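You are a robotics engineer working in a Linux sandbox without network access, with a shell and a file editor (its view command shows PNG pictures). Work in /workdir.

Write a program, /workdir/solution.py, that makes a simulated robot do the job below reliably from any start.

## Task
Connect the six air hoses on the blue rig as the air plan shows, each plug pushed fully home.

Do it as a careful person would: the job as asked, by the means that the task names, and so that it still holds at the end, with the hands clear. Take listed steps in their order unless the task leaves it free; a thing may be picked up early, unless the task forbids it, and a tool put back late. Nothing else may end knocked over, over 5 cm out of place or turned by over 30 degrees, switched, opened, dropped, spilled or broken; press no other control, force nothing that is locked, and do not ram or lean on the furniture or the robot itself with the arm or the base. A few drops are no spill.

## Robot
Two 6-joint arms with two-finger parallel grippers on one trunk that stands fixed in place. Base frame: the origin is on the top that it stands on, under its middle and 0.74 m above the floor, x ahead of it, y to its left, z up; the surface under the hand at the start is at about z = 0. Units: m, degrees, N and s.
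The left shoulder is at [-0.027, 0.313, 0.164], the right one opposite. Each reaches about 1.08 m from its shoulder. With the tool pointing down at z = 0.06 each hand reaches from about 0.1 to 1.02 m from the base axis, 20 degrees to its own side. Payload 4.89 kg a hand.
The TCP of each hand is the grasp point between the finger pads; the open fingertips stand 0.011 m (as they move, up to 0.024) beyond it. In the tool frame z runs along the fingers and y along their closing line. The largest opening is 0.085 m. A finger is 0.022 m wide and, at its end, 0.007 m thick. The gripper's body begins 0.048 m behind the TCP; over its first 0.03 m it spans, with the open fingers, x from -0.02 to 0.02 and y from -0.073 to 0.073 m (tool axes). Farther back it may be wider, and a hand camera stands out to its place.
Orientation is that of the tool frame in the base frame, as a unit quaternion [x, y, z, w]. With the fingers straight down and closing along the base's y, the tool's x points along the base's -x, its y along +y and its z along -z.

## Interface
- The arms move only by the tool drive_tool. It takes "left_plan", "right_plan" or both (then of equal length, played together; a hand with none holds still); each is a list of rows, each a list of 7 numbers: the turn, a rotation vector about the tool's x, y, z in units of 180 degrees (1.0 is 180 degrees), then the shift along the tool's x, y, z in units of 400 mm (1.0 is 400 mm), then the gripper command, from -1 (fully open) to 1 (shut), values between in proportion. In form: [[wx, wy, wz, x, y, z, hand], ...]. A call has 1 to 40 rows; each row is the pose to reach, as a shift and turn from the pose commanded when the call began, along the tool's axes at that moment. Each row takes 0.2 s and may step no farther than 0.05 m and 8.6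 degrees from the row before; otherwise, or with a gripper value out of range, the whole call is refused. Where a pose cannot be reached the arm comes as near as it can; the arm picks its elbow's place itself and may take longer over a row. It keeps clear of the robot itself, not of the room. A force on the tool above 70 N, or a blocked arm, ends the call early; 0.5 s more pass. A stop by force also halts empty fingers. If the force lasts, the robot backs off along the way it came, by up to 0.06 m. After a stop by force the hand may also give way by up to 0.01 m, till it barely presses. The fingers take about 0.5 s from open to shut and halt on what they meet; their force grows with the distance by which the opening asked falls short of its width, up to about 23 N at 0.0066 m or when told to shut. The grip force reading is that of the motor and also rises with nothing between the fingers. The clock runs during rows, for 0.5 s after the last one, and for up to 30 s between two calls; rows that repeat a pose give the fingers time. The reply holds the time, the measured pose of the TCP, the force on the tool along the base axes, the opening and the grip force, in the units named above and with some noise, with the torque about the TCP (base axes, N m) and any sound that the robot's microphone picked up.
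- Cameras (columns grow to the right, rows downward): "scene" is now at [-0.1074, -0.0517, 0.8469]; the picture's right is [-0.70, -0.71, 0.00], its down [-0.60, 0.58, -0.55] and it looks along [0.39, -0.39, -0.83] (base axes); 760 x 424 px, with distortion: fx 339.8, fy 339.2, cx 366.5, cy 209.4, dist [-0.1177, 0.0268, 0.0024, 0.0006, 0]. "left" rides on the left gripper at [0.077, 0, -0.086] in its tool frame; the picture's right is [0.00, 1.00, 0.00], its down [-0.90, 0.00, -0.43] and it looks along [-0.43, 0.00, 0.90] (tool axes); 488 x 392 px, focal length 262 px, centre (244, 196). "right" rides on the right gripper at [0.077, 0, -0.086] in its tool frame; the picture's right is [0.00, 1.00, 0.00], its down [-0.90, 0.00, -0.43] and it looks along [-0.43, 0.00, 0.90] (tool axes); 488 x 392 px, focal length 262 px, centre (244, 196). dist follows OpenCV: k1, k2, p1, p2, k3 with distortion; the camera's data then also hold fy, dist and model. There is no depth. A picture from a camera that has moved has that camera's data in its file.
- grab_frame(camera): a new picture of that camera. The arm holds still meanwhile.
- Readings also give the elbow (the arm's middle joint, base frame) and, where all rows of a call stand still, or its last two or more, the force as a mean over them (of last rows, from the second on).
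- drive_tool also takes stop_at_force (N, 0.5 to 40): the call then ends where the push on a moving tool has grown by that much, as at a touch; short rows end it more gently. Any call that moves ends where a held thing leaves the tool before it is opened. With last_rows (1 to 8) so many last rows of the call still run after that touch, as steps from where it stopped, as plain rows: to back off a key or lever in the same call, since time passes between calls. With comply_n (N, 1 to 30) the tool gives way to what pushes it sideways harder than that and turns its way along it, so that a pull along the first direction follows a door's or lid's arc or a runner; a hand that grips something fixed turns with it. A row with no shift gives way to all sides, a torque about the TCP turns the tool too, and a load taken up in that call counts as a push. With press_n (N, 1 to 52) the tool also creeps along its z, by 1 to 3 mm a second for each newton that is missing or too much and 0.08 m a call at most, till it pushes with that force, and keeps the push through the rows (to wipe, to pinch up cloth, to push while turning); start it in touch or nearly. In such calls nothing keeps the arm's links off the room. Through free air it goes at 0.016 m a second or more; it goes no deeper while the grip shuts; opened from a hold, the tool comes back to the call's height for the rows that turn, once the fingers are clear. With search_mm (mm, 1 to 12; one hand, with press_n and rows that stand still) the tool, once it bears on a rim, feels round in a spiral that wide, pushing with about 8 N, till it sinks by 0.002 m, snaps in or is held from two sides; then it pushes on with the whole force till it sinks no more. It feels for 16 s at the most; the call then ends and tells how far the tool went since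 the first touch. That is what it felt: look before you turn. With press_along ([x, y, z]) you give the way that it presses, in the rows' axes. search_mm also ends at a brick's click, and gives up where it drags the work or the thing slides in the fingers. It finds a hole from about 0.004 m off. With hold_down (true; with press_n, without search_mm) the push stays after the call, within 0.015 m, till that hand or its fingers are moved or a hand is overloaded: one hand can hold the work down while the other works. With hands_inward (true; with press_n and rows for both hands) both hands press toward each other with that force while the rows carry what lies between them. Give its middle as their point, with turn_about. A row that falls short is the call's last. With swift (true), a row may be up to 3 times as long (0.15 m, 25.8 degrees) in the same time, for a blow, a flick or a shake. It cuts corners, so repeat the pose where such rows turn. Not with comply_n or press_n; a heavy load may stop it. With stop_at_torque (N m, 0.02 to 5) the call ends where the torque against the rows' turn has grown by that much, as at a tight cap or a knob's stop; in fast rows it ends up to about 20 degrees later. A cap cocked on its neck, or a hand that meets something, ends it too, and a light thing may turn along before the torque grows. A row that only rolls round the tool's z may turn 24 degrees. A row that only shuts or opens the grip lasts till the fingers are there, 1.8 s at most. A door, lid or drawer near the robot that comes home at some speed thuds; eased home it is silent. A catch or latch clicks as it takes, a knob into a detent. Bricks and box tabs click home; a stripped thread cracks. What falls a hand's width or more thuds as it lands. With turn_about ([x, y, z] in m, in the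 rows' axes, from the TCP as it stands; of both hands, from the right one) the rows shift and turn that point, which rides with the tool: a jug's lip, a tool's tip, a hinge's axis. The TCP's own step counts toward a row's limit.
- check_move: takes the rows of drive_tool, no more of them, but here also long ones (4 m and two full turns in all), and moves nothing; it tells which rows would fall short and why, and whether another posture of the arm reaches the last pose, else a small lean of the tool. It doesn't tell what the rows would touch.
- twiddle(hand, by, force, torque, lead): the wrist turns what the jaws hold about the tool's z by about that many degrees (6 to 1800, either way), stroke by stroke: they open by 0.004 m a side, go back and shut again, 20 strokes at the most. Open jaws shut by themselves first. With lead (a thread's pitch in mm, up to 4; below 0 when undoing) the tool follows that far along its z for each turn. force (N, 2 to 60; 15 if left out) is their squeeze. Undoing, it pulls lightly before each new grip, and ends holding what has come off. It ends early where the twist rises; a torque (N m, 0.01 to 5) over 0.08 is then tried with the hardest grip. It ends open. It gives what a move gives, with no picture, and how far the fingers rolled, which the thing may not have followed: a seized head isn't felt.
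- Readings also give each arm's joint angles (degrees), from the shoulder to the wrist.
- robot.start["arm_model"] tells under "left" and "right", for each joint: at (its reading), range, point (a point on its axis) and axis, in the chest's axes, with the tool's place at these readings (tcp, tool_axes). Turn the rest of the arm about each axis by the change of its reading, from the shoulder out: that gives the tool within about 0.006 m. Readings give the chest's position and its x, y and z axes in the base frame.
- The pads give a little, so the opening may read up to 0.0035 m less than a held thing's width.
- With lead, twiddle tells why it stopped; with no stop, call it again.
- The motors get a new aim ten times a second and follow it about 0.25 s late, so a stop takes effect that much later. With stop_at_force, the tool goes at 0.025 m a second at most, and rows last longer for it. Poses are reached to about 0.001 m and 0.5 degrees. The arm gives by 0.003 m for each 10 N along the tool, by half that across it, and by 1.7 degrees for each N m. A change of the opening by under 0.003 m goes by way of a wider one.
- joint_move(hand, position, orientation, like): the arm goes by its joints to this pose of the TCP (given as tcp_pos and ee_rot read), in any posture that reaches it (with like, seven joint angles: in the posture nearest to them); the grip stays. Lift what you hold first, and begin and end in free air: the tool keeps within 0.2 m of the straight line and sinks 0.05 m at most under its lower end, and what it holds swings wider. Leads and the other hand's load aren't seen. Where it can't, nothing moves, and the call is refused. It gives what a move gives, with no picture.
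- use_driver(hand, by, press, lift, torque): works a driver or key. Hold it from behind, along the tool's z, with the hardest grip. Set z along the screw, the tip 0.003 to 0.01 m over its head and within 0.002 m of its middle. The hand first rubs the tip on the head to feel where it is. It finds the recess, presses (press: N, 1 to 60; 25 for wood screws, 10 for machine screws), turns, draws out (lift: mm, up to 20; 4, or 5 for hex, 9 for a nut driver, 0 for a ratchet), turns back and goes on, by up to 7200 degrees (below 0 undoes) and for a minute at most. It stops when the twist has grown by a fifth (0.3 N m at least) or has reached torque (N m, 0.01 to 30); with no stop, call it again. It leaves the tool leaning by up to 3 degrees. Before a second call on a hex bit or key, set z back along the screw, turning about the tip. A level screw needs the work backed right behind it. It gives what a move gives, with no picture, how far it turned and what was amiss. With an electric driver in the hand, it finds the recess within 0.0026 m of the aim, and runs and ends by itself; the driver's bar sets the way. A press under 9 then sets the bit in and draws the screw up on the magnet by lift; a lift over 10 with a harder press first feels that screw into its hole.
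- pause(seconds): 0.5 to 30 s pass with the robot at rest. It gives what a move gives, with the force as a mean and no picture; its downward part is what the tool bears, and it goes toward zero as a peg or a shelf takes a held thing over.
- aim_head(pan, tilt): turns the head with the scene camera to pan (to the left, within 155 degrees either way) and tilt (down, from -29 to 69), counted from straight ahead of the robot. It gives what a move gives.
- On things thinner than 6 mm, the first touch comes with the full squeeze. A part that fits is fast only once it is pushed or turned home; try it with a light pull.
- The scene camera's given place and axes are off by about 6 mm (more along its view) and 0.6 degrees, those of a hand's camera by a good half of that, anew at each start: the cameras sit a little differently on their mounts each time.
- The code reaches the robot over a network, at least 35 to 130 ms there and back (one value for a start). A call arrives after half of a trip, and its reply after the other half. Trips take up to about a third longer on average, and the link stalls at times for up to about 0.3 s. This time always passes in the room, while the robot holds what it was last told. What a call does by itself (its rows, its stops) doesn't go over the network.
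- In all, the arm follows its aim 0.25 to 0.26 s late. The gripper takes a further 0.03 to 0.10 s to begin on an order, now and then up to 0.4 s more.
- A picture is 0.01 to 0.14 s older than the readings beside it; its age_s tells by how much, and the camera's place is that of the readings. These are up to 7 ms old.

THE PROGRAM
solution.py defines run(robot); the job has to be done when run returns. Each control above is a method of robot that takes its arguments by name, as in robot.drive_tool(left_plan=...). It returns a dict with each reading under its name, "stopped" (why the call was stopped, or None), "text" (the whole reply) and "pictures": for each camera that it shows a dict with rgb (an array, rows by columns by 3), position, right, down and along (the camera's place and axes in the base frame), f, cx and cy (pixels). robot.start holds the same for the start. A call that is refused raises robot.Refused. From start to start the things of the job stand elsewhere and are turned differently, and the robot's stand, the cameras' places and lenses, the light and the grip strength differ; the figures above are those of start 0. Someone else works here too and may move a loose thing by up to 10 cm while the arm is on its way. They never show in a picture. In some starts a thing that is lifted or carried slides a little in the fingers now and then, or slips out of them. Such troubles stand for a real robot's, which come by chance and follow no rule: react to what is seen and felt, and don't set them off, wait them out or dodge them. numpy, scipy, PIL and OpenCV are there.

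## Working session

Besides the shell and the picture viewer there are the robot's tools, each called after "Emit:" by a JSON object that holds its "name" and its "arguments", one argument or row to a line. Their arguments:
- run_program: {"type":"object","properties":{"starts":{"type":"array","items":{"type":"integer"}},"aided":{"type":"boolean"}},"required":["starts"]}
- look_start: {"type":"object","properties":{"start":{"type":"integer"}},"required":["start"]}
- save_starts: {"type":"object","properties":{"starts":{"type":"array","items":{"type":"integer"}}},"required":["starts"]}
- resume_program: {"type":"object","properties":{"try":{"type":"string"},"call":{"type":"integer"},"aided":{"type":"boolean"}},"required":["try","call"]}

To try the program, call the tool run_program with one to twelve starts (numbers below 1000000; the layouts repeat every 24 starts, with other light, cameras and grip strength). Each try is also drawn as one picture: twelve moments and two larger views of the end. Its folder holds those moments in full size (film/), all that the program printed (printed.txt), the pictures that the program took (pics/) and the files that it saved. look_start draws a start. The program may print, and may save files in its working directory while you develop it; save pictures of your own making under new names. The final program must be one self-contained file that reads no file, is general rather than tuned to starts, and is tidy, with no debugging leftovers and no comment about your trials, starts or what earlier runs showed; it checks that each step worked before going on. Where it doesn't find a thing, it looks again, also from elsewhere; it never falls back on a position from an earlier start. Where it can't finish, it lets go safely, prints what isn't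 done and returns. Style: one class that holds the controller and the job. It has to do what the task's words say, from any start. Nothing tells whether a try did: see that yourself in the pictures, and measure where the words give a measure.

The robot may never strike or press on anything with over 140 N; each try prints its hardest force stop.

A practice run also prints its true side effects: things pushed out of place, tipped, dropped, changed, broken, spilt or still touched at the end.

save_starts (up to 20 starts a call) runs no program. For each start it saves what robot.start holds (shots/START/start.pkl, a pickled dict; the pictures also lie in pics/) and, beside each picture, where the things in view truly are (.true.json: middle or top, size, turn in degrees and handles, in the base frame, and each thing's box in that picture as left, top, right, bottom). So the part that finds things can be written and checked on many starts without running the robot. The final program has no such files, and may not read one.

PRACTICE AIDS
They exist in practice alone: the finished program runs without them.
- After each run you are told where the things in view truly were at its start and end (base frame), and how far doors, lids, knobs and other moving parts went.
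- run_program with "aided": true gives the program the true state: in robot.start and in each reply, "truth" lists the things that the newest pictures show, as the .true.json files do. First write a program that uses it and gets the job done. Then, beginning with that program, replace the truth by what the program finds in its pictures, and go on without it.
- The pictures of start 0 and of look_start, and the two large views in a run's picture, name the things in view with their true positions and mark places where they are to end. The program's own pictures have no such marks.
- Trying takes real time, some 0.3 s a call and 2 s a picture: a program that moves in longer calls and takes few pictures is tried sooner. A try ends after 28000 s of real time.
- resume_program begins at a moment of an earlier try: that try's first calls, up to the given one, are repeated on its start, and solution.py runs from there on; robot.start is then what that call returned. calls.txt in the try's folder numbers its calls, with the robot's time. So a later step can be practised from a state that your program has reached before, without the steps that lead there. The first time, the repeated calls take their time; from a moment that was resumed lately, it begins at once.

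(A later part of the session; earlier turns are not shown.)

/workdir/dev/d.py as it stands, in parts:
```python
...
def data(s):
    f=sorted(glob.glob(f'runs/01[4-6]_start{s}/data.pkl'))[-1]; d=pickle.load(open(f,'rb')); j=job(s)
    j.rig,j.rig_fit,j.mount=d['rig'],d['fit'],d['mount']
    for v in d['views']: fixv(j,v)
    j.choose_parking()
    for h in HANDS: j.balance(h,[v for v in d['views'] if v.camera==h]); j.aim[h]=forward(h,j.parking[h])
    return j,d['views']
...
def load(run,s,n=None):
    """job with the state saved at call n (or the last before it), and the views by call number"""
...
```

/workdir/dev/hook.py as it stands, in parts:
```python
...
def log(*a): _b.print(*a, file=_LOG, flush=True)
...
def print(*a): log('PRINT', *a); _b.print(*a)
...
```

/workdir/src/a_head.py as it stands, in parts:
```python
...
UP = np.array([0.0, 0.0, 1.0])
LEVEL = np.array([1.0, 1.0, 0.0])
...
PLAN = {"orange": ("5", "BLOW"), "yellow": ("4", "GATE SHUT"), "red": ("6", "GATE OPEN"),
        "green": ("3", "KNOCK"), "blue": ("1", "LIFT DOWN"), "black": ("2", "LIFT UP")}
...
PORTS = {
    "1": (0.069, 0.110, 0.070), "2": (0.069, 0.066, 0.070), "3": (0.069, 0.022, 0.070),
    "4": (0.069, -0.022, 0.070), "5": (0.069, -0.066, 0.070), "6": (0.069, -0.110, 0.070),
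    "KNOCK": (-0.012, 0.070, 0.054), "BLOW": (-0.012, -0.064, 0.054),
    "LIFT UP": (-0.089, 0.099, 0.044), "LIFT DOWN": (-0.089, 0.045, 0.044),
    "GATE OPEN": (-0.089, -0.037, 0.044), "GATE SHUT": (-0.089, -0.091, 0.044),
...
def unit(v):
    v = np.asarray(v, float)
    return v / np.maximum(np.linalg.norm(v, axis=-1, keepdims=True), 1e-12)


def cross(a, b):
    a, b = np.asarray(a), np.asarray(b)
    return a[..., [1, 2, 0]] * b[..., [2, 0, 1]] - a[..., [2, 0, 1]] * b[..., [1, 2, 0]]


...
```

Emit:
{"name": "run_program", "arguments": {
  "starts": [6,14,8,2,12,13,21,7,4,3,9,17],
  "aided": true
}}

```text
start 6: the program ran to its end; ended at 2587 s after 553 calls; force stops 0; side effects: none; picture: runs/035_start6/film.png
truly, at the start (base frame, m): blue air hose middle [0.297, -0.632, 0.009]; blue hose plug middle [0.189, -0.635, 0.007], turned -76.0 degrees; blue hose plug middle [0.2, -0.68, 0.007], turned -77.0 degrees; black air hose middle [0.233, -0.184, 0.004]; black hose plug middle [0.138, -0.231, 0.007], turned -59.0 degrees; black hose plug middle [0.162, -0.27, 0.007], turned -59.0 degrees; green air hose middle [0.485, -0.03, 0.005]; green hose plug middle [0.403, 0.041, 0.007], turned -119.0 degrees; green hose plug middle [0.385, 0.012, 0.007], turned -124.0 degrees; yellow air hose middle [0.475, -0.716, 0.004]; yellow hose plug middle [0.371, -0.751, 0.007], turned -59.0 degrees; yellow hose plug middle [0.394, -0.79, 0.007], turned -59.0 degrees; orange air hose middle [0.421, -0.624, 0.004]; orange hose plug middle [0.337, -0.553, 0.007], turned -118.0 degrees; orange hose plug middle [0.315, -0.593, 0.007], turned -118.0 degrees; red air hose middle [0.264, -0.021, 0.004]
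truly, at the end (base frame, m): blue air hose middle [0.338, -0.283, 0.157]; blue hose plug middle [0.423, -0.25, 0.071], turned 164.0 degrees; blue hose plug middle [0.265, -0.315, 0.045], turned 163.0 degrees; black air hose middle [0.337, -0.272, 0.151]; black hose plug middle [0.265, -0.261, 0.045], turned -71.0 degrees; black hose plug middle [0.423, -0.294, 0.071], turned -176.0 degrees; green air hose middle [0.401, -0.273, 0.111]; green hose plug middle [0.342, -0.29, 0.055], turned -84.0 degrees; green hose plug middle [0.423, -0.338, 0.071], turned 173.0 degrees; yellow air hose middle [0.339, -0.417, 0.156]; yellow hose plug middle [0.265, -0.451, 0.045], turned 30.0 degrees; yellow hose plug middle [0.423, -0.382, 0.071], turned 10.0 degrees; orange air hose middle [0.362, -0.439, 0.16]; orange hose plug middle [0.423, -0.426, 0.071], turned -18.0 degrees; orange hose plug middle [0.342, -0.424, 0.055], turned -57.0 degrees; red air hose middle [0.338, -0.432, 0.156]
no place to look from; trying again
no way to take the offered green plug; trying again
the offered blue plug was not seen; trying again
the offered blue plug was not seen; trying again
the offered blue plug was not seen; trying again
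the offered blue plug was not seen; trying again
the blue hose slipped from the right hand; trying again
the black hose was missed; trying again
all six hoses are connected

start 14: the program ran to its end; ended at 1517 s after 350 calls; force stops 0; side effects: ar green hose is still touched; picture: runs/035_start14/film.png
truly, at the start (base frame, m): blue air hose middle [0.325, -0.753, 0.004]; blue hose plug middle [0.217, -0.731, 0.007], turned -89.0 degrees; blue hose plug middle [0.218, -0.777, 0.007], turned -89.0 degrees; black air hose middle [0.228, -0.31, 0.026]; black hose plug middle [0.18, -0.299, 0.007], turned -126.0 degrees; black hose plug middle [0.154, -0.338, 0.007], turned -125.0 degrees; green air hose middle [0.431, -0.018, 0.004]; green hose plug middle [0.322, -0.03, 0.007], turned -72.0 degrees; green hose plug middle [0.337, -0.073, 0.007], turned -72.0 degrees; yellow air hose middle [0.432, -0.892, 0.004]; yellow hose plug middle [0.354, -0.814, 0.007], turned -123.0 degrees; yellow hose plug middle [0.329, -0.852, 0.007], turned -123.0 degrees; orange air hose middle [0.225, -0.587, 0.007]; red air hose middle [0.447, -0.183, 0.004]; red hose plug middle [0.36, -0.145, 0.007], turned -121.0 degrees; red hose plug middle [0.336, -0.184, 0.007], turned -121.0 degrees
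truly, at the end (base frame, m): blue air hose middle [0.325, -0.753, 0.004]; blue hose plug middle [0.217, -0.731, 0.007], turned -89.0 degrees; blue hose plug middle [0.218, -0.777, 0.007], turned -89.0 degrees; black air hose middle [0.228, -0.31, 0.026]; black hose plug middle [0.18, -0.299, 0.007], turned -126.0 degrees; black hose plug middle [0.154, -0.338, 0.007], turned -125.0 degrees; green air hose middle [0.472, -0.403, 0.183]; green hose plug middle [0.449, -0.437, 0.124], turned 56.0 degrees; green hose plug middle [0.424, -0.437, 0.071], turned 177.0 degrees; yellow air hose middle [0.335, -0.523, 0.155]; yellow hose plug middle [0.423, -0.482, 0.071], turned 26.0 degrees; orange air hose middle [0.378, -0.556, 0.16]; orange hose plug middle [0.342, -0.524, 0.055], turned -32.0 degrees; orange hose plug middle [0.423, -0.526, 0.071], turned 1.0 degrees; red air hose middle [0.348, -0.53, 0.153]; red hose plug middle [0.424, -0.57, 0.071], turned -28.0 degrees
the green plug did not go in; trying again
no free way for the right arm; trying again
the green hose was missed; trying again
the green hose was missed; trying again
the green hose was missed; trying again
the free green plug was not found; trying again
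the free green plug was not found; trying again
the free green plug was not found; trying again

start 8: the program ran to its end; ended at 1334 s after 303 calls; force stops 0; side effects: ar green hose a is still touched; picture: runs/035_start8/film.png
truly, at the start (base frame, m): blue air hose middle [0.427, -0.286, 0.007]; blue hose plug middle [0.319, -0.276, 0.007], turned -83.0 degrees; blue hose plug middle [0.322, -0.324, 0.007], turned -81.0 degrees; black air hose middle [0.194, 0.086, 0.043]; black hose plug middle [0.11, 0.127, 0.007], turned -104.0 degrees; black hose plug middle [0.099, 0.083, 0.007], turned -105.0 degrees; green air hose middle [0.219, 0.313, 0.004]; yellow air hose middle [0.408, -0.425, 0.004]; yellow hose plug middle [0.303, -0.395, 0.007], turned -94.0 degrees; yellow hose plug middle [0.3, -0.441, 0.007], turned -94.0 degrees; orange air hose middle [0.184, -0.139, 0.007]; orange hose plug middle [0.086, -0.084, 0.007], turned -89.0 degrees; orange hose plug middle [0.087, -0.13, 0.007], turned -89.0 degrees; red air hose middle [0.379, 0.275, 0.004]; red hose plug middle [0.27, 0.29, 0.007], turned -86.0 degrees; red hose plug middle [0.274, 0.244, 0.007], turned -86.0 degrees
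truly, at the end (base frame, m): blue air hose middle [0.427, -0.286, 0.007]; blue hose plug middle [0.319, -0.276, 0.007], turned -83.0 degrees; blue hose plug middle [0.322, -0.324, 0.007], turned -81.0 degrees; black air hose middle [0.194, 0.086, 0.043]; black hose plug middle [0.11, 0.127, 0.007], turned -104.0 degrees; black hose plug middle [0.099, 0.083, 0.007], turned -105.0 degrees; green air hose middle [0.386, -0.04, 0.173]; green hose plug middle [0.324, -0.072, 0.295], turned 56.0 degrees; green hose plug middle [0.441, 0.021, 0.038], turned -99.0 degrees; yellow air hose middle [0.287, -0.041, 0.125]; yellow hose plug middle [0.373, -0.032, 0.071], turned -2.0 degrees; yellow hose plug middle [0.215, -0.101, 0.045], turned 25.0 degrees; orange air hose middle [0.184, -0.139, 0.007]; orange hose plug middle [0.086, -0.084, 0.007], turned -89.0 degrees; orange hose plug middle [0.087, -0.13, 0.007], turned -89.0 degrees; red air hose middle [0.289, -0.082, 0.156]
the orange hose was missed; trying again
the orange hose was missed; trying again
the orange hose was missed; trying again
the orange hose was missed; trying again
the orange hose was missed; trying again
the green hose was missed; trying again
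the green plug did not go in; trying again
the green plug did not go in; trying again

start 2: the program ran to its end; ended at 2722 s after 625 calls; force stops 0; side effects: ar black hose is still touched; picture: runs/035_start2/film.png
truly, at the start (base frame, m): blue air hose middle [0.263, -0.802, 0.004]; blue hose plug middle [0.171, -0.744, 0.007], turned -110.0 degrees; blue hose plug middle [0.155, -0.787, 0.007], turned -110.0 degrees; black air hose middle [0.293, -0.334, 0.009]; black hose plug middle [0.184, -0.338, 0.007], turned -76.0 degrees; black hose plug middle [0.195, -0.382, 0.007], turned -76.0 degrees; green air hose middle [0.364, -0.155, 0.004]; green hose plug middle [0.255, -0.14, 0.007], turned -86.0 degrees; green hose plug middle [0.259, -0.186, 0.007], turned -86.0 degrees; yellow air hose middle [0.325, -0.943, 0.004]; yellow hose plug middle [0.228, -0.893, 0.007], turned -105.0 degrees; yellow hose plug middle [0.216, -0.937, 0.007], turned -105.0 degrees; orange air hose middle [0.433, -0.761, 0.004]; orange hose plug middle [0.334, -0.753, 0.007], turned -84.0 degrees; orange hose plug middle [0.337, -0.796, 0.008], turned -85.0 degrees; red air hose middle [0.412, -0.328, 0.004]
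truly, at the end (base frame, m): blue air hose middle [0.337, -0.476, 0.157]; blue hose plug middle [0.423, -0.45, 0.072], turned 25.0 degrees; black air hose middle [0.257, -0.201, 0.391]; black hose plug middle [0.24, -0.133, 0.357], turned -65.0 degrees; black hose plug middle [0.292, -0.217, 0.261], turned 160.0 degrees; green air hose middle [0.407, -0.468, 0.096]; green hose plug middle [0.423, -0.538, 0.071], turned -103.0 degrees; green hose plug middle [0.342, -0.49, 0.055], turned 70.0 degrees; yellow air hose middle [0.338, -0.617, 0.156]; yellow hose plug middle [0.423, -0.582, 0.071], turned 20.0 degrees; orange air hose middle [0.38, -0.625, 0.159]; orange hose plug middle [0.423, -0.626, 0.071], turned -177.0 degrees; orange hose plug middle [0.342, -0.624, 0.055], turned -86.0 degrees; red air hose middle [0.345, -0.621, 0.155]; red hose plug middle [0.423, -0.67, 0.071], turned -10.0 degrees
the green plug did not go in; trying again
the green hose was missed; trying again
the black plug did not go in; trying again
the black hose is no longer there; trying again
the black plug did not go in; trying again
the hose was held up on the way; trying again
the black plug did not go in; trying again
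the black hose was missed; trying again

start 12: the program ran to its end; ended at 2593 s after 641 calls; force stops 29, the hardest at 109 N; side effects: none; picture: runs/035_start12/film.png
truly, at the start (base frame, m): blue air hose middle [0.199, -0.281, 0.005]; blue hose plug middle [0.09, -0.259, 0.007], turned -88.0 degrees; blue hose plug middle [0.095, -0.318, 0.007], turned -83.0 degrees; black air hose middle [0.072, 0.14, 0.013]; black hose plug middle [0.006, 0.132, 0.007], turned -109.0 degrees; black hose plug middle [-0.008, 0.088, 0.007], turned -108.0 degrees; green air hose middle [0.29, 0.396, 0.004]; yellow air hose middle [0.088, -0.261, 0.004]; yellow hose plug middle [-0.021, -0.272, 0.007], turned -72.0 degrees; orange air hose middle [0.313, -0.253, 0.005]; orange hose plug middle [0.218, -0.192, 0.007], turned -110.0 degrees; orange hose plug middle [0.2, -0.261, 0.013], turned -98.0 degrees; red air hose middle [0.288, 0.265, 0.009]; red hose plug middle [0.18, 0.276, 0.007], turned -83.0 degrees; red hose plug middle [0.182, 0.236, 0.007], turned -86.0 degrees; air plan middle [0.448, 0.059, 0.133], turned -89.0 degrees
truly, at the end (base frame, m): blue air hose middle [0.194, 0.072, 0.104]; blue hose plug middle [0.273, 0.1, 0.071], turned -30.0 degrees; blue hose plug middle [0.115, 0.035, 0.045], turned -41.0 degrees; black air hose middle [0.072, 0.14, 0.013]; black hose plug middle [0.006, 0.132, 0.007], turned -109.0 degrees; black hose plug middle [-0.008, 0.088, 0.007], turned -108.0 degrees; green air hose middle [0.229, 0.036, 0.169]; green hose plug middle [0.273, 0.012, 0.071], turned 152.0 degrees; green hose plug middle [0.192, 0.06, 0.055], turned 145.0 degrees; yellow air hose middle [0.195, -0.078, 0.142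]; yellow hose plug middle [0.115, -0.101, 0.045], turned 70.0 degrees; yellow hose plug middle [0.273, -0.032, 0.071], turned -64.0 degrees; orange air hose middle [0.221, -0.088, 0.166]; orange hose plug middle [0.192, -0.074, 0.055], turned 28.0 degrees; orange hose plug middle [0.273, -0.076, 0.071], turned -105.0 degrees; red air hose middle [0.263, 0.527, 0.139]
no way to take the offered red plug; trying again
no way to take the offered red plug; trying again
no way to take the offered red plug; trying again
no way to take the offered red plug; trying again
the red hose slipped from the left hand; trying again
the green hose is not where it was; trying again
the green hose is not where it was; trying again
the blue hose slipped from the right hand; trying again

start 13: the program ran to its end; ended at 2647 s after 608 calls; force stops 0; side effects: ar blue hose b is still touched; picture: runs/035_start13/film.png
truly, at the start (base frame, m): blue air hose middle [0.34, -0.308, 0.004]; blue hose plug middle [0.237, -0.344, 0.007], turned -59.0 degrees; blue hose plug middle [0.261, -0.384, 0.007], turned -59.0 degrees; black air hose middle [0.191, 0.08, 0.011]; black hose plug middle [0.091, 0.105, 0.007], turned 67.0 degrees; black hose plug middle [0.085, 0.08, 0.009], turned 98.0 degrees; green air hose middle [0.137, 0.258, 0.004]; green hose plug middle [0.03, 0.239, 0.007], turned -93.0 degrees; yellow air hose middle [0.299, -0.456, 0.004]; yellow hose plug middle [0.189, -0.446, 0.007], turned -83.0 degrees; orange air hose middle [0.092, -0.149, 0.02]; orange hose plug middle [0.05, -0.141, 0.007], turned -59.0 degrees; orange hose plug middle [0.073, -0.18, 0.007], turned -59.0 degrees; red air hose middle [0.248, 0.192, 0.006]; red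 hose plug middle [0.151, 0.235, 0.013], turned 58.0 degrees; red hose plug middle [0.145, 0.212, 0.009], turned 86.0 degrees
truly, at the end (base frame, m): blue air hose middle [0.299, 0.203, 0.324]; blue hose plug middle [0.301, 0.259, 0.179], turned 134.0 degrees; blue hose plug middle [0.227, 0.284, 0.424], turned -134.0 degrees; black air hose middle [0.191, 0.08, 0.011]; black hose plug middle [0.091, 0.105, 0.007], turned 67.0 degrees; black hose plug middle [0.085, 0.08, 0.009], turned 98.0 degrees; green air hose middle [0.28, 0.01, 0.159]; green hose plug middle [0.242, 0.01, 0.055], turned -104.0 degrees; yellow air hose middle [0.246, -0.144, 0.138]; yellow hose plug middle [0.165, -0.151, 0.045], turned 82.0 degrees; orange air hose middle [0.248, 0.213, 0.01]; orange hose plug middle [0.232, 0.224, 0.007], turned 49.0 degrees; orange hose plug middle [0.244, 0.265, 0.017], turned 40.0 degrees; red air hose middle [0.237, -0.146, 0.135]; red hose plug middle [0.165, -0.097, 0.045], turned -74.0 degrees
the offered orange plug was not seen; trying again
the offered orange plug was not seen; trying again
no way to take the offered orange plug; trying again
the orange hose was missed; trying again
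the orange hose was missed; trying again
the yellow plug did not go in; trying again
the red hose was missed; trying again
the hose was held up on the way; trying again

start 21: the program ran to its end; ended at 3273 s after 690 calls; force stops 0; side effects: ar black hose a is still touched; ar black hose is still touched; picture: runs/035_start21/film.png
truly, at the start (base frame, m): blue air hose middle [0.235, -0.605, 0.005]; blue hose plug middle [0.128, -0.57, 0.007], turned -82.0 degrees; blue hose plug middle [0.135, -0.616, 0.007], turned -82.0 degrees; black air hose middle [0.444, -0.159, 0.006]; black hose plug middle [0.356, -0.131, 0.007], turned -112.0 degrees; black hose plug middle [0.339, -0.173, 0.007], turned -112.0 degrees; green air hose middle [0.453, 0.127, 0.004]; green hose plug middle [0.354, 0.08, 0.007], turned -53.0 degrees; green hose plug middle [0.382, 0.043, 0.007], turned -53.0 degrees; yellow air hose middle [0.281, -0.67, 0.004]; yellow hose plug middle [0.173, -0.686, 0.007], turned -69.0 degrees; yellow hose plug middle [0.189, -0.729, 0.007], turned -69.0 degrees; orange air hose middle [0.384, -0.537, 0.004]; orange hose plug middle [0.274, -0.542, 0.007], turned -73.0 degrees; orange hose plug middle [0.287, -0.584, 0.007], turned -75.0 degrees; red air hose middle [0.25, -0.064, 0.004]
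truly, at the end (base frame, m): blue air hose middle [0.358, -0.311, 0.119]; blue hose plug middle [0.265, -0.315, 0.045], turned -74.0 degrees; blue hose plug middle [0.423, -0.25, 0.071], turned 173.0 degrees; black air hose middle [0.358, -0.261, 0.149]; black hose plug middle [0.42, -0.296, 0.173], turned 31.0 degrees; black hose plug middle [0.265, -0.261, 0.045], turned -3.0 degrees; green air hose middle [0.396, -0.276, 0.124]; green hose plug middle [0.342, -0.29, 0.055], turned -6.0 degrees; green hose plug middle [0.423, -0.338, 0.071], turned 170.0 degrees; yellow air hose middle [0.346, -0.426, 0.148]; yellow hose plug middle [0.423, -0.382, 0.071], turned -172.0 degrees; yellow hose plug middle [0.265, -0.451, 0.045], turned 49.0 degrees; orange air hose middle [0.383, -0.434, 0.169]; orange hose plug middle [0.423, -0.426, 0.071], turned 8.0 degrees; orange hose plug middle [0.342, -0.424, 0.055], turned -50.0 degrees; red air hose middle [0.327, -0.457, 0.141]
the black plug did not go in; trying again
the black hose was missed; trying again
the black plug did not go in; trying again
the offered black plug was not seen; trying again
the offered black plug was not seen; trying again
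the black hose slipped from the right hand; trying again
the black hose was missed; trying again
the black plug did not go in; trying again

start 7: the program ran to its end; ended at 2099 s after 429 calls; force stops 0; side effects: ar green hose b is still touched; picture: runs/035_start7/film.png
truly, at the start (base frame, m): blue air hose middle [0.258, -0.82, 0.004]; blue hose plug middle [0.149, -0.809, 0.007], turned -84.0 degrees; blue hose plug middle [0.154, -0.854, 0.007], turned -84.0 degrees; black air hose middle [0.426, -0.347, 0.004]; black hose plug middle [0.316, -0.34, 0.007], turned -81.0 degrees; black hose plug middle [0.323, -0.385, 0.007], turned -82.0 degrees; green air hose middle [0.297, -0.199, 0.006]; green hose plug middle [0.211, -0.135, 0.007], turned -115.0 degrees; green hose plug middle [0.197, -0.159, 0.007], turned -123.0 degrees; yellow air hose middle [0.318, -0.957, 0.004]; yellow hose plug middle [0.22, -0.909, 0.007], turned -104.0 degrees; yellow hose plug middle [0.209, -0.954, 0.007], turned -104.0 degrees; orange air hose middle [0.245, -0.697, 0.007]; orange hose plug middle [0.154, -0.632, 0.007], turned -99.0 degrees; orange hose plug middle [0.147, -0.677, 0.007], turned -99.0 degrees; red air hose middle [0.251, -0.237, 0.008]
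truly, at the end (base frame, m): blue air hose middle [0.258, -0.82, 0.004]; blue hose plug middle [0.149, -0.809, 0.007], turned -84.0 degrees; blue hose plug middle [0.154, -0.854, 0.007], turned -84.0 degrees; black air hose middle [0.426, -0.347, 0.004]; black hose plug middle [0.316, -0.341, 0.007], turned -81.0 degrees; black hose plug middle [0.323, -0.385, 0.007], turned -82.0 degrees; green air hose middle [0.342, -0.469, 0.213]; green hose plug middle [0.342, -0.489, 0.068], turned 126.0 degrees; green hose plug middle [0.421, -0.39, 0.203], turned -63.0 degrees; yellow air hose middle [0.339, -0.613, 0.156]; yellow hose plug middle [0.266, -0.651, 0.045], turned 20.0 degrees; yellow hose plug middle [0.423, -0.582, 0.071], turned 29.0 degrees; orange air hose middle [0.395, -0.608, 0.162]; orange hose plug middle [0.342, -0.624, 0.055], turned 107.0 degrees; orange hose plug middle [0.423, -0.626, 0.071], turned -69.0 degrees; red air hose middle [0.333, -0.656, 0.144]
the hose was held up on the way; trying again
no way to take the offered yellow plug; trying again
the yellow plug did not go in; trying again
the yellow hose is no longer there; trying again
no free way for the right arm; it stays where it is
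the offered red plug was not seen; trying again
the offered red plug was not seen; trying again
the offered red plug was not seen; trying again
the green plug did not go in; trying again

start 4: the program ran to its end; ended at 1027 s after 204 calls; force stops 1, the hardest at 70 N; side effects: none; picture: runs/035_start4/film.png
truly, at the start (base frame, m): blue air hose middle [0.155, -0.213, 0.004]; blue hose plug middle [0.059, -0.161, 0.007], turned -81.0 degrees; blue hose plug middle [0.066, -0.206, 0.007], turned -80.0 degrees; black air hose middle [0.203, 0.214, 0.004]; black hose plug middle [0.092, 0.208, 0.007], turned -70.0 degrees; black hose plug middle [0.107, 0.165, 0.007], turned -70.0 degrees; green air hose middle [0.326, 0.411, 0.004]; green hose plug middle [0.22, 0.382, 0.007], turned -62.0 degrees; green hose plug middle [0.242, 0.341, 0.007], turned -62.0 degrees; yellow air hose middle [0.384, -0.416, 0.004]; yellow hose plug middle [0.293, -0.356, 0.007], turned -111.0 degrees; yellow hose plug middle [0.276, -0.399, 0.007], turned -111.0 degrees; orange air hose middle [0.328, -0.22, 0.004]; orange hose plug middle [0.224, -0.187, 0.007], turned -96.0 degrees; orange hose plug middle [0.22, -0.231, 0.008], turned -97.0 degrees; red air hose middle [0.302, 0.288, 0.004]
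truly, at the end (base frame, m): blue air hose middle [0.155, -0.213, 0.004]; blue hose plug middle [0.059, -0.161, 0.007], turned -81.0 degrees; blue hose plug middle [0.066, -0.206, 0.007], turned -80.0 degrees; black air hose middle [0.203, 0.214, 0.004]; black hose plug middle [0.092, 0.208, 0.007], turned -71.0 degrees; black hose plug middle [0.107, 0.165, 0.007], turned -71.0 degrees; green air hose middle [0.326, 0.411, 0.004]; green hose plug middle [0.22, 0.382, 0.007], turned -62.0 degrees; green hose plug middle [0.242, 0.341, 0.007], turned -62.0 degrees; yellow air hose middle [0.256, -0.072, 0.109]; yellow hose plug middle [0.323, -0.032, 0.071], turned 92.0 degrees; yellow hose plug middle [0.165, -0.101, 0.045], turned 36.0 degrees; orange air hose middle [0.274, -0.06, 0.167]; orange hose plug middle [0.323, -0.076, 0.071], turned -134.0 degrees; orange hose plug middle [0.242, -0.074, 0.056], turned 141.0 degrees; red air hose middle [0.367, -0.213, 0.005]
no place to look from; trying again
no free way for the left arm; it stays where it is
no place to look from; trying again
no free way for the left arm; it stays where it is
no place to look from; trying again
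no free way for the left arm; it stays where it is
no place to look from; trying again
no free way for the left arm; it stays where it is
no place to look from; trying again
no place to look from; trying again
no place to look from; trying again
no place to look from; trying again

start 3: the program ran to its end; ended at 2384 s after 555 calls; force stops 0; side effects: none; picture: runs/035_start3/film.png
truly, at the start (base frame, m): blue air hose middle [0.305, -0.674, 0.004]; blue hose plug middle [0.204, -0.631, 0.007], turned -101.0 degrees; blue hose plug middle [0.195, -0.676, 0.007], turned -101.0 degrees; black air hose middle [0.48, -0.146, 0.007]; black hose plug middle [0.373, -0.123, 0.007], turned -90.0 degrees; black hose plug middle [0.374, -0.169, 0.007], turned -90.0 degrees; green air hose middle [0.272, 0.008, 0.008]; green hose plug middle [0.165, -0.003, 0.007], turned -73.0 degrees; green hose plug middle [0.178, -0.047, 0.007], turned -73.0 degrees; yellow air hose middle [0.389, -0.737, 0.004]; yellow hose plug middle [0.279, -0.735, 0.007], turned -79.0 degrees; yellow hose plug middle [0.288, -0.78, 0.007], turned -79.0 degrees; orange air hose middle [0.353, -0.553, 0.004]; orange hose plug middle [0.245, -0.539, 0.007], turned -85.0 degrees; orange hose plug middle [0.248, -0.585, 0.007], turned -85.0 degrees; red air hose middle [0.378, -0.011, 0.004]
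truly, at the end (base frame, m): blue air hose middle [0.334, -0.268, 0.151]; blue hose plug middle [0.423, -0.25, 0.071], turned -80.0 degrees; blue hose plug middle [0.265, -0.315, 0.045], turned 87.0 degrees; black air hose middle [0.279, -0.014, 0.142]; black hose plug middle [0.182, -0.052, 0.022], turned -92.0 degrees; black hose plug middle [0.332, -0.066, 0.196], turned 111.0 degrees; green air hose middle [0.377, -0.297, 0.165]; green hose plug middle [0.423, -0.338, 0.071], turned -39.0 degrees; green hose plug middle [0.342, -0.29, 0.055], turned 146.0 degrees; yellow air hose middle [0.353, -0.422, 0.098]; yellow hose plug middle [0.423, -0.382, 0.071], turned 47.0 degrees; yellow hose plug middle [0.265, -0.451, 0.045], turned 45.0 degrees; orange air hose middle [0.384, -0.38, 0.101]; orange hose plug middle [0.423, -0.426, 0.071], turned -27.0 degrees; orange hose plug middle [0.342, -0.424, 0.055], turned 45.0 degrees; red air hose middle [0.356, -0.431, 0.133]
the hose was held up on the way; trying again
the hose was held up on the way; trying again
the red plug is not home in port 6
the free red plug was not where it was expected; trying again
no free way for the right arm; it stays where it is
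the offered black plug was not seen; trying again
the offered black plug was not seen; trying again
the offered black plug was not seen; trying again
the offered black plug was not seen; trying again
the offered black plug was not seen; trying again

start 9: the program ran to its end; ended at 2298 s after 490 calls; force stops 0; side effects: ar black hose a is still touched; picture: runs/035_start9/film.png
truly, at the start (base frame, m): blue air hose middle [0.138, -0.263, 0.007]; blue hose plug middle [0.029, -0.259, 0.007], turned -80.0 degrees; black air hose middle [0.346, 0.174, 0.004]; black hose plug middle [0.238, 0.161, 0.008], turned -72.0 degrees; black hose plug middle [0.252, 0.119, 0.007], turned -72.0 degrees; green air hose middle [0.153, 0.156, 0.004]; green hose plug middle [0.067, 0.225, 0.007], turned -116.0 degrees; green hose plug middle [0.047, 0.184, 0.007], turned -117.0 degrees; yellow air hose middle [0.295, -0.422, 0.004]; yellow hose plug middle [0.191, -0.459, 0.007], turned -59.0 degrees; yellow hose plug middle [0.215, -0.498, 0.007], turned -59.0 degrees; orange air hose middle [0.287, -0.275, 0.004]; orange hose plug middle [0.177, -0.265, 0.007], turned -83.0 degrees; orange hose plug middle [0.183, -0.311, 0.007], turned -83.0 degrees; red air hose middle [0.276, 0.245, 0.004]; red hose plug middle [0.168, 0.27, 0.007], turned -91.0 degrees
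truly, at the end (base frame, m): blue air hose middle [0.24, 0.035, 0.129]; blue hose plug middle [0.323, 0.05, 0.071], turned 166.0 degrees; blue hose plug middle [0.165, -0.015, 0.045], turned -60.0 degrees; black air hose middle [0.23, 0.335, 0.371]; black hose plug middle [0.302, 0.393, 0.499], turned 126.0 degrees; black hose plug middle [0.222, 0.4, 0.225], turned -127.0 degrees; green air hose middle [0.28, 0.001, 0.157]; green hose plug middle [0.242, 0.01, 0.055], turned 85.0 degrees; green hose plug middle [0.323, -0.038, 0.071], turned 163.0 degrees; yellow air hose middle [0.357, 0.245, 0.005]; yellow hose plug middle [0.324, 0.354, 0.007], turned -149.0 degrees; yellow hose plug middle [0.272, 0.313, 0.007], turned -150.0 degrees; orange air hose middle [0.278, -0.095, 0.162]; red air hose middle [0.254, -0.115, 0.126]; red hose plug middle [0.323, -0.17, 0.071], turned -93.0 degrees; red hose plug middle [0.165, -0.097, 0.045], turned 142.0 degrees
the yellow plug did not go in; trying again
the yellow hose was missed; trying again
no way to take the offered yellow plug; trying again
no way to take the offered yellow plug; trying again
no way to take the offered yellow plug; trying again
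the offered black plug was not seen; trying again
the offered black plug was not seen; trying again
the offered black plug was not seen; trying again

start 17: the program ran to its end; ended at 2326 s after 516 calls; force stops 0; side effects: none; picture: runs/035_start17/film.png
truly, at the start (base frame, m): blue air hose middle [0.253, -0.77, 0.004]; blue hose plug middle [0.147, -0.741, 0.007], turned -93.0 degrees; blue hose plug middle [0.145, -0.786, 0.007], turned -94.0 degrees; black air hose middle [0.39, -0.358, 0.004]; black hose plug middle [0.285, -0.327, 0.007], turned -94.0 degrees; black hose plug middle [0.282, -0.373, 0.007], turned -94.0 degrees; green air hose middle [0.271, -0.201, 0.004]; green hose plug middle [0.163, -0.18, 0.007], turned -89.0 degrees; green hose plug middle [0.164, -0.226, 0.007], turned -89.0 degrees; yellow air hose middle [0.305, -0.918, 0.004]; yellow hose plug middle [0.217, -0.853, 0.007], turned -115.0 degrees; yellow hose plug middle [0.198, -0.895, 0.007], turned -115.0 degrees; orange air hose middle [0.224, -0.685, 0.007]; orange hose plug middle [0.132, -0.62, 0.007], turned -100.0 degrees; orange hose plug middle [0.124, -0.666, 0.007], turned -100.0 degrees; red air hose middle [0.288, -0.261, 0.004]
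truly, at the end (base frame, m): blue air hose middle [0.345, -0.507, 0.139]; blue hose plug middle [0.423, -0.45, 0.071], turned 91.0 degrees; blue hose plug middle [0.265, -0.515, 0.045], turned -19.0 degrees; black air hose middle [0.353, -0.439, 0.126]; black hose plug middle [0.265, -0.461, 0.045], turned -136.0 degrees; black hose plug middle [0.423, -0.494, 0.072], turned 50.0 degrees; green air hose middle [0.362, -0.555, 0.119]; green hose plug middle [0.423, -0.538, 0.071], turned 25.0 degrees; green hose plug middle [0.342, -0.49, 0.055], turned -124.0 degrees; yellow air hose middle [0.34, -0.634, 0.15]; yellow hose plug middle [0.265, -0.651, 0.045], turned 79.0 degrees; yellow hose plug middle [0.423, -0.582, 0.071], turned -127.0 degrees; orange air hose middle [0.394, -0.638, 0.165]; orange hose plug middle [0.342, -0.624, 0.055], turned 60.0 degrees; orange hose plug middle [0.423, -0.626, 0.071], turned -49.0 degrees; red air hose middle [0.337, -0.637, 0.155]
the yellow plug did not go in; trying again
the black plug did not go in; trying again
the black plug did not go in; trying again
all six hoses are connected
```

```bash
cd /workdir; for s in 6 14 8 2 12 13 21 7 4 3 9 17; do echo "-- $s $(grep '^done' runs/035_start$s/log.txt | cut -c1-12) LAG $(grep -c LAG runs/035_start$s/log.txt)"; grep -A1 "^NOSNAP" runs/035_start$s/log.txt | grep -v "^--" | paste - - | awk 'NR%3==1' | sed "s/model shoulder//; s/along.*T \[/T[/; s/from[0-9]*//; s/UNREADY//; s/\[['\"].*['\"]\]//" | cut -c1-230; done
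```

```text
-- 6 done 4094 s  LAG 0
-- 14 done 2529 s  LAG 0
NOSNAP BLOW r sleeve lean48 f+1 c0.28    [-0.0002  0.0003  0.009 ] T[-0.06, -0.06, -0.04] 	    pic 88 true [[-0.001, -0.0, 0.01, -32.0, 1], [0.08, -0.002, 0.017, 1.0, 0]]
NOSNAP KNOCK l sleeve lean55 f+1 c1.57    [-0.011  -0.0015 -0.0056] T[-0.11, 0.09, 0.09] 	    pic 273 true [[-0.026, -0.01, 0.008, -54.0, 76], [0.081, -0.048, 0.017, -180.0, 1]]
-- 8 done 2285 s  LAG 0
NOSNAP 3 l sleeve lean62 f+1 c0.38    [0.0063 0.0011 0.0137] T[-0.21, 0.15, -0.14] 	    pic 259 true [[0.073, -0.069, 0.19, -95.0, 77], [0.002, -0.01, 0.021, 164.0, 50]]
NOSNAP 3 l sleeve lean48 f+1 c0.11    [-0.0005 -0.0009  0.0065] T[0.23, -0.24, 0.2] 	    pic 291 true [[-0.045, -0.086, 0.224, 58.0, 100], [-0.0, -0.001, 0.008, -90.0, 3]]
-- 2 done 3780 s  LAG 0
NOSNAP KNOCK r sleeve lean48 f+1 c0.54    [ 0.0078 -0.0021 -0.0005] T[-0.03, 0.01, -0.01] 	    pic 275 true [[0.017, 0.003, 0.003, 126.0, 36], [-0.066, 0.16, 0.173, 165.0, 110]]
NOSNAP 2 r sleeve lean55 f+1 c1.40    [-0.0002  0.0017  0.0119] T[-0.11, 0.03, 0.01] 	    pic 451 true [[-0.0, 0.001, 0.014, 13.0, 2], [0.069, 0.117, 0.12, -32.0, 60]]
NOSNAP 2 r sleeve lean48 f+1 c1.85    [0.0016 0.001  0.0121] T[-0.13, 0.01, 0.0] 	    pic 496 true [[0.001, 0.001, 0.013, 156.0, 2], [-0.013, 0.18, 0.156, -80.0, 74]]
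NOSNAP 2 r sleeve lean55 f+1 c2.14    [ 0.0013 -0.0049  0.0257] T[0.2, -0.07, -0.08] 	    pic 534 true [[-0.002, -0.001, 0.027, 64.0, 25], [0.111, 0.146, 0.198, -28.0, 70]]
-- 12 done 3773 s  LAG 0
-- 13 done 3961 s  LAG 0
NOSNAP GATE SHUT r sleeve lean30 f-1 c0.81    [-0.0068  0.0029  0.0255] T[0.08, 0.07, -0.03] 	    pic 337 true [[-0.002, 0.001, 0.029, 73.0, 11], [0.048, 0.168, 0.095, 49.0, 61]]
NOSNAP GATE SHUT r sleeve lean40 f-1 c0.32    [-0.0008  0.0004  0.01  ] T[-0.08, -0.04, 0.01] 	    pic 367 true [[-0.0, 0.0, 0.01, 82.0, 1], [-0.043, 0.169, 0.17, 15.0, 46]]
-- 21 done 4410 s  LAG 0
NOSNAP 2 l sleeve lean62 f+1 c0.87    [-0.0012 -0.0009  0.0092] T[0.03, -0.01, 0.0] 	    pic 374 true [[-0.098, -0.053, 0.2, -24.0, 98], [0.0, 0.0, 0.011, -16.0, 1]]
NOSNAP 2 l sleeve lean56 f+1 c1.68    [-0.      0.0002  0.0101] T[0.13, 0.07, 0.02] 	    pic 460 true [[0.0, 0.0, 0.011, 93.0, 1], [0.073, -0.109, 0.189, -18.0, 93]]
NOSNAP LIFT UP r sleeve lean40 f-1 c0.68    [0.0021 0.0041 0.0258] T[0.01, 0.24, -0.08] 	    pic 561 true [[-0.135, 0.099, 0.133, -166.0, 45], [0.002, 0.004, 0.031, -16.0, 2]]
NOSNAP LIFT UP r sleeve lean40 f-1 c0.82    [0.0051 0.0008 0.0242] T[0.07, 0.2, -0.04] 	    pic 610 true [[-0.086, 0.127, 0.157, 177.0, 49], [-0.002, -0.003, 0.031, -1.0, 3]]
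NOSNAP 2 r sleeve lean55 f+1 c1.94    [0.0021 0.0032 0.0245] T[0.23, 0.04, -0.03] 	    pic 646 true [[0.001, 0.005, 0.029, 58.0, 12], [-0.158, 0.033, -0.026, -3.0, 1]]
NOSNAP 2 r sleeve lean55 f+1 c2.39    [-0.0034 -0.0016  0.0261] T[-0.01, 0.22, -0.08] 	    pic 688 true [[-0.006, -0.004, 0.029, 31.0, 14], [-0.158, 0.033, -0.026, -3.0, 0]]
-- 7 done 4191 s  LAG 0
NOSNAP GATE SHUT r sleeve lean48 f+1 c0.07    [-0.0033 -0.0041  0.0242] T[0.03, -0.18, -0.02] 	    pic 168 true [[-0.003, -0.004, 0.03, -14.0, 4], [0.161, 0.119, 0.11, -70.0, 38]]
NOSNAP KNOCK r sleeve lean62 f+1 c0.39    [-0.0014  0.004   0.0284] T[0.01, -0.14, 0.03] 	    pic 406 true [[-0.003, 0.002, 0.029, 133.0, 8], [0.076, 0.1, 0.145, -65.0, 49]]
-- 4 done 2228 s  LAG 0
NOSNAP GATE SHUT r sleeve lean40 f-1 c0.16    [-0.0007  0.0013  0.0072] T[-0.13, -0.03, 0.03] 	    pic 129 true [[-0.081, 0.092, 0.178, -125.0, 93], [-0.002, 0.002, 0.009, 39.0, 2]]
-- 3 done 3700 s  LAG 0
-- 9 done 3620 s  LAG 0
NOSNAP GATE SHUT r sleeve lean40 f-1 c0.13    [-0.009   0.0039  0.0264] T[0.0, -0.04, 0.02] 	    pic 130 true [[-0.006, 0.001, 0.029, 54.0, 15], [-0.007, 0.134, 0.168, 131.0, 20]]
NOSNAP GATE OPEN r sleeve lean30 f-1 c0.47    [0.0049 0.0054 0.0273] T[0.04, 0.17, -0.07] 	    pic 222 true []
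-- 17 done 3408 s  LAG 0
NOSNAP BLOW r sleeve lean48 f+1 c0.34    [-0.0012  0.0003  0.0085] T[0.07, -0.48, -0.18] 	    pic 87 true [[-0.001, 0.001, 0.009, 64.0, 3], [0.081, -0.001, 0.016, -49.0, 0]]
NOSNAP GATE SHUT r sleeve lean48 f+1 c0.06    [-0.0053 -0.0124 -0.0047] T[0.01, -0.02, 0.01] 	    pic 137 true [[-0.009, -0.022, 0.004, -11.0, 42], [0.183, 0.142, 0.163, -73.0, 67]]
NOSNAP 2 r sleeve lean40 f+1 c1.55    [-0.0005 -0.0025  0.0264] T[0.18, 0.05, 0.0] 	    pic 414 true [[0.062, 0.057, 0.173, 121.0, 68], [-0.004, -0.004, 0.03, -65.0, 10]]
NOSNAP LIFT UP r sleeve lean55 f+1 c0.92    [-0.0015  0.004   0.0243] T[-0.24, -0.1, 0.02] 	    pic 470 true [[0.001, 0.007, 0.03, -178.0, 16], [0.158, -0.032, 0.028, 51.0, 0]]
```

```bash
cd /workdir && cat > tmp/t1.py <<'EOF'
exec(open('dev/d.py').read())
import re
rows=[]
for s in [6,14,8,2,12,13,21,7,4,3,9,17]:
    f=f'runs/035_start{s}'; L=open(f+'/log.txt').read().split('\n'); d=pickle.load(open(f+'/data.pkl','rb')); V={v.n:v for v in d['views']}
    col=None; tw=None; tws=[]; bad=False
    for l in L:
        m=re.match(r'== (\w+) #\d+ t',l)
        if m:
            if m[1]!=col: tws=[]; bad=False
            col=m[1]
        m=re.search(r'carry.*twist (-?\d+)',l)
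        if m: tws.append(int(m[1]))
        if l.startswith(' !!'): bad=True
        m=re.match(r'CHECK .* views \[(.*?)\]',l)
        if m:
            for n in map(int,m[1].split(',')):
                t=[t for t in V[n].truth if t['name']==col+' air hose' and 'corners' in t]
                if t:
                    P=np.array(t[0]['corners']); a,b=[d['rig']+PORTS[x] for x in PLAN[col]]; w=unit((b-a)*LEVEL); side=(P-a)@cross(UP,w)
                    rows.append((col,tws[-1],s,bad,P[:,2].max(),side[np.abs(side).argmax()],tws[-4:])); break
for r in sorted(rows): print('%-6s tw%5d s%-2d %s top %.3f side %.3f'%(r[0],r[1],r[2],'F' if r[3] else ' ',r[4],r[5]),r[6])
EOF
python3 tmp/t1.py
```

```text
black  tw   19 s17 F top 0.147 side -0.091 [59, -61, -85, 19]
black  tw  334 s6  F top 0.121 side -0.011 [0, -50, 17, 334]
blue   tw  -60 s21   top 0.100 side -0.000 [0, -61, -131, -60]
blue   tw  -20 s2    top 0.100 side 0.001 [0, 34, 65, -20]
blue   tw    0 s17   top 0.100 side 0.000 [0, 18, 12, 0]
blue   tw   23 s3    top 0.100 side 0.000 [0, 40, 16, 23]
blue   tw   28 s9    top 0.100 side -0.000 [0, -62, -38, 28]
blue   tw   35 s6    top 0.100 side -0.000 [0, 32, 50, 35]
blue   tw   48 s12 F top 0.122 side 0.001 [0, -78, 66, 48]
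green  tw  -96 s21   top 0.194 side -0.053 [0, -45, 37, -96]
green  tw  -72 s6  F top 0.205 side -0.073 [0, 2, 65, -72]
green  tw  -56 s12 F top 0.148 side 0.005 [0, -139, -99, -56]
green  tw  -56 s13 F top 0.216 side -0.052 [0, -10, -63, -56]
green  tw  -44 s9    top 0.198 side -0.028 [0, -8, -2, -44]
green  tw   -8 s3    top 0.192 side -0.004 [0, -39, 48, -8]
green  tw   22 s2  F top 0.156 side -0.100 [10, 9, 21, 22]
green  tw   47 s17   top 0.212 side 0.014 [0, 152, 109, 47]
orange tw -106 s2    top 0.180 side 0.030 [0, -19, -62, -106]
orange tw  -51 s9    top 0.196 side -0.023 [0, 17, 36, -51]
orange tw  -25 s3    top 0.100 side -0.097 [0, 8, -42, -25]
orange tw  -17 s12   top 0.213 side -0.003 [0, 4, 62, -17]
orange tw  -11 s21   top 0.212 side 0.013 [0, 57, 30, -11]
orange tw   15 s7  F top 0.213 side -0.034 [0, -2, 4, 15]
orange tw   20 s17   top 0.207 side 0.009 [0, -39, -40, 20]
orange tw   22 s14   top 0.212 side 0.018 [0, -7, 0, 22]
orange tw   36 s4    top 0.212 side -0.033 [0, 40, -5, 36]
orange tw   37 s6    top 0.219 side 0.011 [0, 81, 85, 37]
red    tw  -97 s13 F top 0.100 side -0.001 [0, 22, -69, -97]
red    tw  -35 s7  F top 0.103 side 0.004 [0, -13, 22, -35]
red    tw  -14 s2    top 0.100 side 0.001 [0, -2, -38, -14]
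red    tw   -9 s17   top 0.100 side -0.001 [0, 21, -8, -9]
red    tw   -2 s9    top 0.138 side -0.007 [0, -312, -254, -2]
red    tw    6 s3  F top 0.103 side 0.181 [131, -23, -84, 6]
red    tw   38 s8    top 0.100 side 0.000 [0, -5, 12, 38]
red    tw   64 s21   top 0.172 side 0.071 [0, 13, -52, 64]
red    tw  115 s3  F top 0.136 side 0.004 [-23, -84, 6, 115]
red    tw  136 s14   top 0.135 side -0.009 [0, 94, 68, 136]
red    tw  139 s6    top 0.100 side 0.001 [0, 117, 46, 139]
yellow tw -170 s12   top 0.100 side 0.000 [0, -9, -103, -170]
yellow tw -132 s4    top 0.122 side -0.001 [0, -1, -29, -132]
yellow tw  -80 s7  F top 0.100 side 0.000 [0, 44, 44, -80]
yellow tw  -50 s8    top 0.123 side -0.057 [0, -6, -27, -50]
yellow tw  -47 s21   top 0.100 side 0.001 [0, -5, 44, -47]
yellow tw  -42 s13 F top 0.100 side 0.001 [0, 14, 80, -42]
yellow tw  -23 s3    top 0.129 side -0.002 [0, 20, 42, -23]
yellow tw  -15 s17 F top 0.100 side 0.001 [0, -26, 31, -15]
yellow tw   -2 s14   top 0.100 side -0.000 [0, 60, 64, -2]
yellow tw    8 s6  F top 0.100 side -0.000 [52, 93, 56, 8]
yellow tw   19 s2    top 0.100 side 0.001 [0, 88, 129, 19]
```

```bash
cd /workdir && python3 - <<'EOF'
import pickle
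from types import SimpleNamespace
d=pickle.load(open('runs/035_start7/data.pkl','rb'))
v=[v for v in d['views'] if v.n==168][0]
for t in v.truth:
    if 'yellow' in t['name']: print(t)
EOF
for x in "7 168" "9 130" "13 337" "17 137"; do set -- $x; echo "--- $1"; grep -B16 "pic $2 " runs/035_start$1/log.txt | grep -v "^== \|give_way\|choose_pick" | cut -c1-250 | tail -12; done
```

```text
{'name': 'yellow air hose', 'centre': [0.321, -0.613, 0.198], 'corners': [[0.262, -0.655, 0.104], [0.262, -0.655, 0.104], [0.41, -0.54, 0.178], [0.41, -0.54, 0.178]], 'top_z': 0.248}
{'name': 'yellow hose plug', 'centre': [0.262, -0.656, 0.075], 'size': [0.014, 0.014, 0.062], 'yaw': -14.0, 'tilt': 4, 'foot_top_z': [0.043, 0.106]}
{'name': 'yellow hose plug', 'centre': [0.426, -0.533, 0.155], 'size': [0.014, 0.014, 0.062], 'yaw': -70.0, 'tilt': 38, 'foot_top_z': [0.125, 0.184]}
--- 7
  find_plugs #150 yellow: [ 0.2444 -0.386   0.2412] [-0.32 -0.41 -0.86] 0.80 (2 s)
  sight_plug #150 [147, 150] truth [[0.297, -0.239, 0.546, -120.0, 127], [0.245, -0.386, 0.242, 44.0, 31]] (2 s)
 !!  no way to take the offered yellow plug
PRINT no way to take the offered yellow plug; trying again
  carry #152 c1.09 (0 of 16)  r [ 0.295 -0.133  0.454] [-0.81  0.59  0.01] twist 0 (0 s)
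  find_plugs #158 yellow: [ 0.3173 -0.2525  0.2373] [-0.45 -0.05 -0.89] 0.83 (2 s)
  sight_plug #158 [154, 158] truth [[0.296, -0.133, 0.455, -125.0, 94], [0.318, -0.253, 0.238, -55.0, 28]] (3 s)
  take #163 l stem lean20 f+1 c0.91 from87 gap 0.0061 (0 s)
  carry #165 c0.72 (0 of 100) ('GATE SHUT',) r [ 0.265 -0.653  0.145] [-0.  0. -1.] l [ 0.427 -0.532  0.154] [ 0.55  0.23 -0.8 ] twist 41 (4 s)
   #167 right rows 1 t 763 F [0.68, 1.23, 7.11] gap 0.0141 {'press_n': 18, 'search_mm': 6} 
NOSNAP GATE SHUT r sleeve lean48 f+1 c0.07 UNREADY from346 model shoulder [-0.0033 -0.0041  0.0242] along [ 0.01  0.   -1.  ] az [-0.53 -0.85 -0.  ] T [0.03, -0.18, -0.02] ['the right tool went since the first touch: [-0.0033, -0.0046, -0.0046]']
    pic 168 true [[-0.003, -0.004, 0.03, -14.0, 4], [0.161, 0.119, 0.11, -70.0, 38]]
--- 9
  find_plugs #107 yellow: [ 0.2153 -0.4983  0.007 ] [-0.86 -0.51  0.  ] 0.99 | [ 0.1916 -0.4593  0.007 ] [-0.86 -0.51 -0.  ] 0.98 (2 s)
  sight_lying #107 under [] truth [[0.191, -0.459, 0.007, -59.0, 90], [0.215, -0.498, 0.007, -59.0, 90]] (16 s)
  take #112 r sleeve lean40 f-1 c0.13 from31 gap 0.0141 (0 s)
  carry #114 c1.30 (0 of 16)  r [ 0.314 -0.37   0.511] [ 0.63 -0.78 -0.06] twist 0 (0 s)
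  find_plugs #119 yellow: [ 0.293  -0.2867  0.2849] [ 0.38 -0.22 -0.9 ] 0.76 | [ 0.2975 -0.2322  0.2907] [ 0.41  0.37 -0.83] 0.38 (2 s)
  find_plugs #121 yellow: [ 0.2928 -0.2864  0.285 ] [ 0.38 -0.22 -0.9 ] 0.84 (2 s)
  sight_plug #121 [116, 119, 121] truth [[0.315, -0.37, 0.513, 41.0, 92], [0.293, -0.286, 0.286, 122.0, 25]] (6 s)
  take #126 l stem lean20 f-1 c0.86 from42 gap 0.006 (0 s)
  carry #127 c0.40 (0 of 100) ('GATE SHUT',) r [ 0.166 -0.148  0.147] [-0.    0.01 -1.  ] l [ 0.159 -0.017  0.212] [ 0.09  0.34 -0.94] twist -59 (1 s)
   #129 right rows 1 t 521 F [-0.42, 0.61, 7.56] gap 0.0141 {'press_n': 18, 'search_mm': 6} 
NOSNAP GATE SHUT r sleeve lean40 f-1 c0.13 UNREADY from31 model shoulder [-0.009   0.0039  0.0264] along [-0.03  0.02 -1.  ] az [ 0.77 -0.64 -0.04] T [0.0, -0.04, 0.02] ['the right tool went since the first touch: [-0.0069, 0.0034, -0.0043]']
    pic 130 true [[-0.006, 0.001, 0.029, 54.0, 15], [-0.007, 0.134, 0.168, 131.0, 20]]
--- 13
  set_down #312  (0 s)
  find_plugs #317 yellow: [ 0.1942 -0.4912  0.007 ] [-0.99 -0.12 -0.  ] 0.99 | [ 0.1889 -0.4457  0.007 ] [-0.99 -0.12 -0.  ] 0.90 (1 s)
  sight_lying #317 under [] truth [[0.189, -0.446, 0.007, -83.0, 90], [0.195, -0.491, 0.007, -83.0, 90]] (10 s)
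  take #322 r sleeve lean30 f-1 c0.81 from7 gap 0.0137 (0 s)
  carry #324 c1.20 (0 of 16)  r [ 0.29  -0.305  0.52 ] [-0.65 -0.75  0.08] twist 0 (0 s)
  find_plugs #328 yellow: [ 0.3714 -0.2779  0.2828] [-0.13 -0.43 -0.89] 0.98 (1 s)
  sight_plug #328 [326, 328] truth [[0.29, -0.305, 0.521, -43.0, 98], [0.372, -0.278, 0.284, 42.0, 26]] (2 s)
  take #333 l stem lean20 f+1 c0.67 from141 gap 0.0064 (0 s)
  carry #334 c0.43 (0 of 84) ('GATE SHUT',) r [ 0.165 -0.149  0.145] [ 0. -0. -1.] l [0.211 0.019 0.14 ] [-0.62  0.61 -0.48] twist -4 (0 s)
   #336 right rows 1 t 1440 F [0.14, 0.18, 8.26] gap 0.0137 {'press_n': 18, 'search_mm': 6} ['stopped in row 1 (right hand): it sank and bears again, or i']
NOSNAP GATE SHUT r sleeve lean30 f-1 c0.81 UNREADY from7 model shoulder [-0.0068  0.0029  0.0255] along [-0.09  0.04 -1.  ] az [ 0.87 -0.48 -0.1 ] T [0.08, 0.07, -0.03] ['the right tool went since the first touch: [-0.0049, 0.0039, -0.0059]']
    pic 337 true [[-0.002, 0.001, 0.029, 73.0, 11], [0.048, 0.168, 0.095, 49.0, 61]]
--- 17
  carry #118 c1.06 (0 of 16)  r [ 0.308 -0.22   0.468] [-0.  1. -0.] twist 0 (2 s)
  find_plugs #122 yellow: [ 0.2365 -0.3083  0.2538] [-0.26  0.36 -0.89] 0.99 | [ 0.2306 -0.2259  0.3044] [-0.19  0.98 -0.06] 0.62 (1 s)
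  sight_plug #122 [120, 122] truth [[0.308, -0.222, 0.468, -179.0, 92], [0.237, -0.309, 0.255, -112.0, 27]] (2 s)
  take #127 l stem lean-0 f+1 c1.16 from77 gap 0.0058 (0 s)
  carry #129 c0.91 (0 of 100) ('GATE SHUT',) r [ 0.265 -0.652  0.145] [ 0.01 -0.   -1.  ] l [ 0.448 -0.509  0.208] [ 0.58  0.72 -0.39] twist 83 (1 s)
   #131 right rows 1 t 568 F [0.73, 1.2, 6.64] gap 0.0138 {'press_n': 18, 'search_mm': 6} 
NOSNAP GATE SHUT r sleeve lean48 f+1 c0.06 UNREADY from335 model shoulder [ 0.0021 -0.0059  0.0197] along [-0.  0. -1.] az [-0.35 -0.94 -0.  ] T [-0.13, 0.01, -0.05] ['the right tool went since the first touch: [0.0016, -0.0056, -0.0083]']
    pic 132 true [[-0.001, -0.013, 0.025, -12.0, 27], [0.183, 0.142, 0.163, -73.0, 67]]
   #133 right rows 14 t 571 F [0.7, -0.9, 2.3] gap 0.0142 {'stop_at_force': 18} ['stopped in row 12 (right hand): the force on the tool change']
   #136 right rows 1 t 584 F [-1.04, -0.55, 5.45] gap 0.0142 {'press_n': 18, 'search_mm': 6} ['stopped in row 1 (right hand): it sank and bears again, or i']
NOSNAP GATE SHUT r sleeve lean48 f+1 c0.06 UNREADY from335 model shoulder [-0.0053 -0.0124 -0.0047] along [-0.03 -0.01 -1.  ] az [-0.37 -0.93  0.02] T [0.01, -0.02, 0.01] ['the right tool went since the first touch: [-0.0029, -0.0056, -0.0085]']
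    pic 137 true [[-0.009, -0.022, 0.004, -11.0, 42], [0.183, 0.142, 0.163, -73.0, 67]]
```

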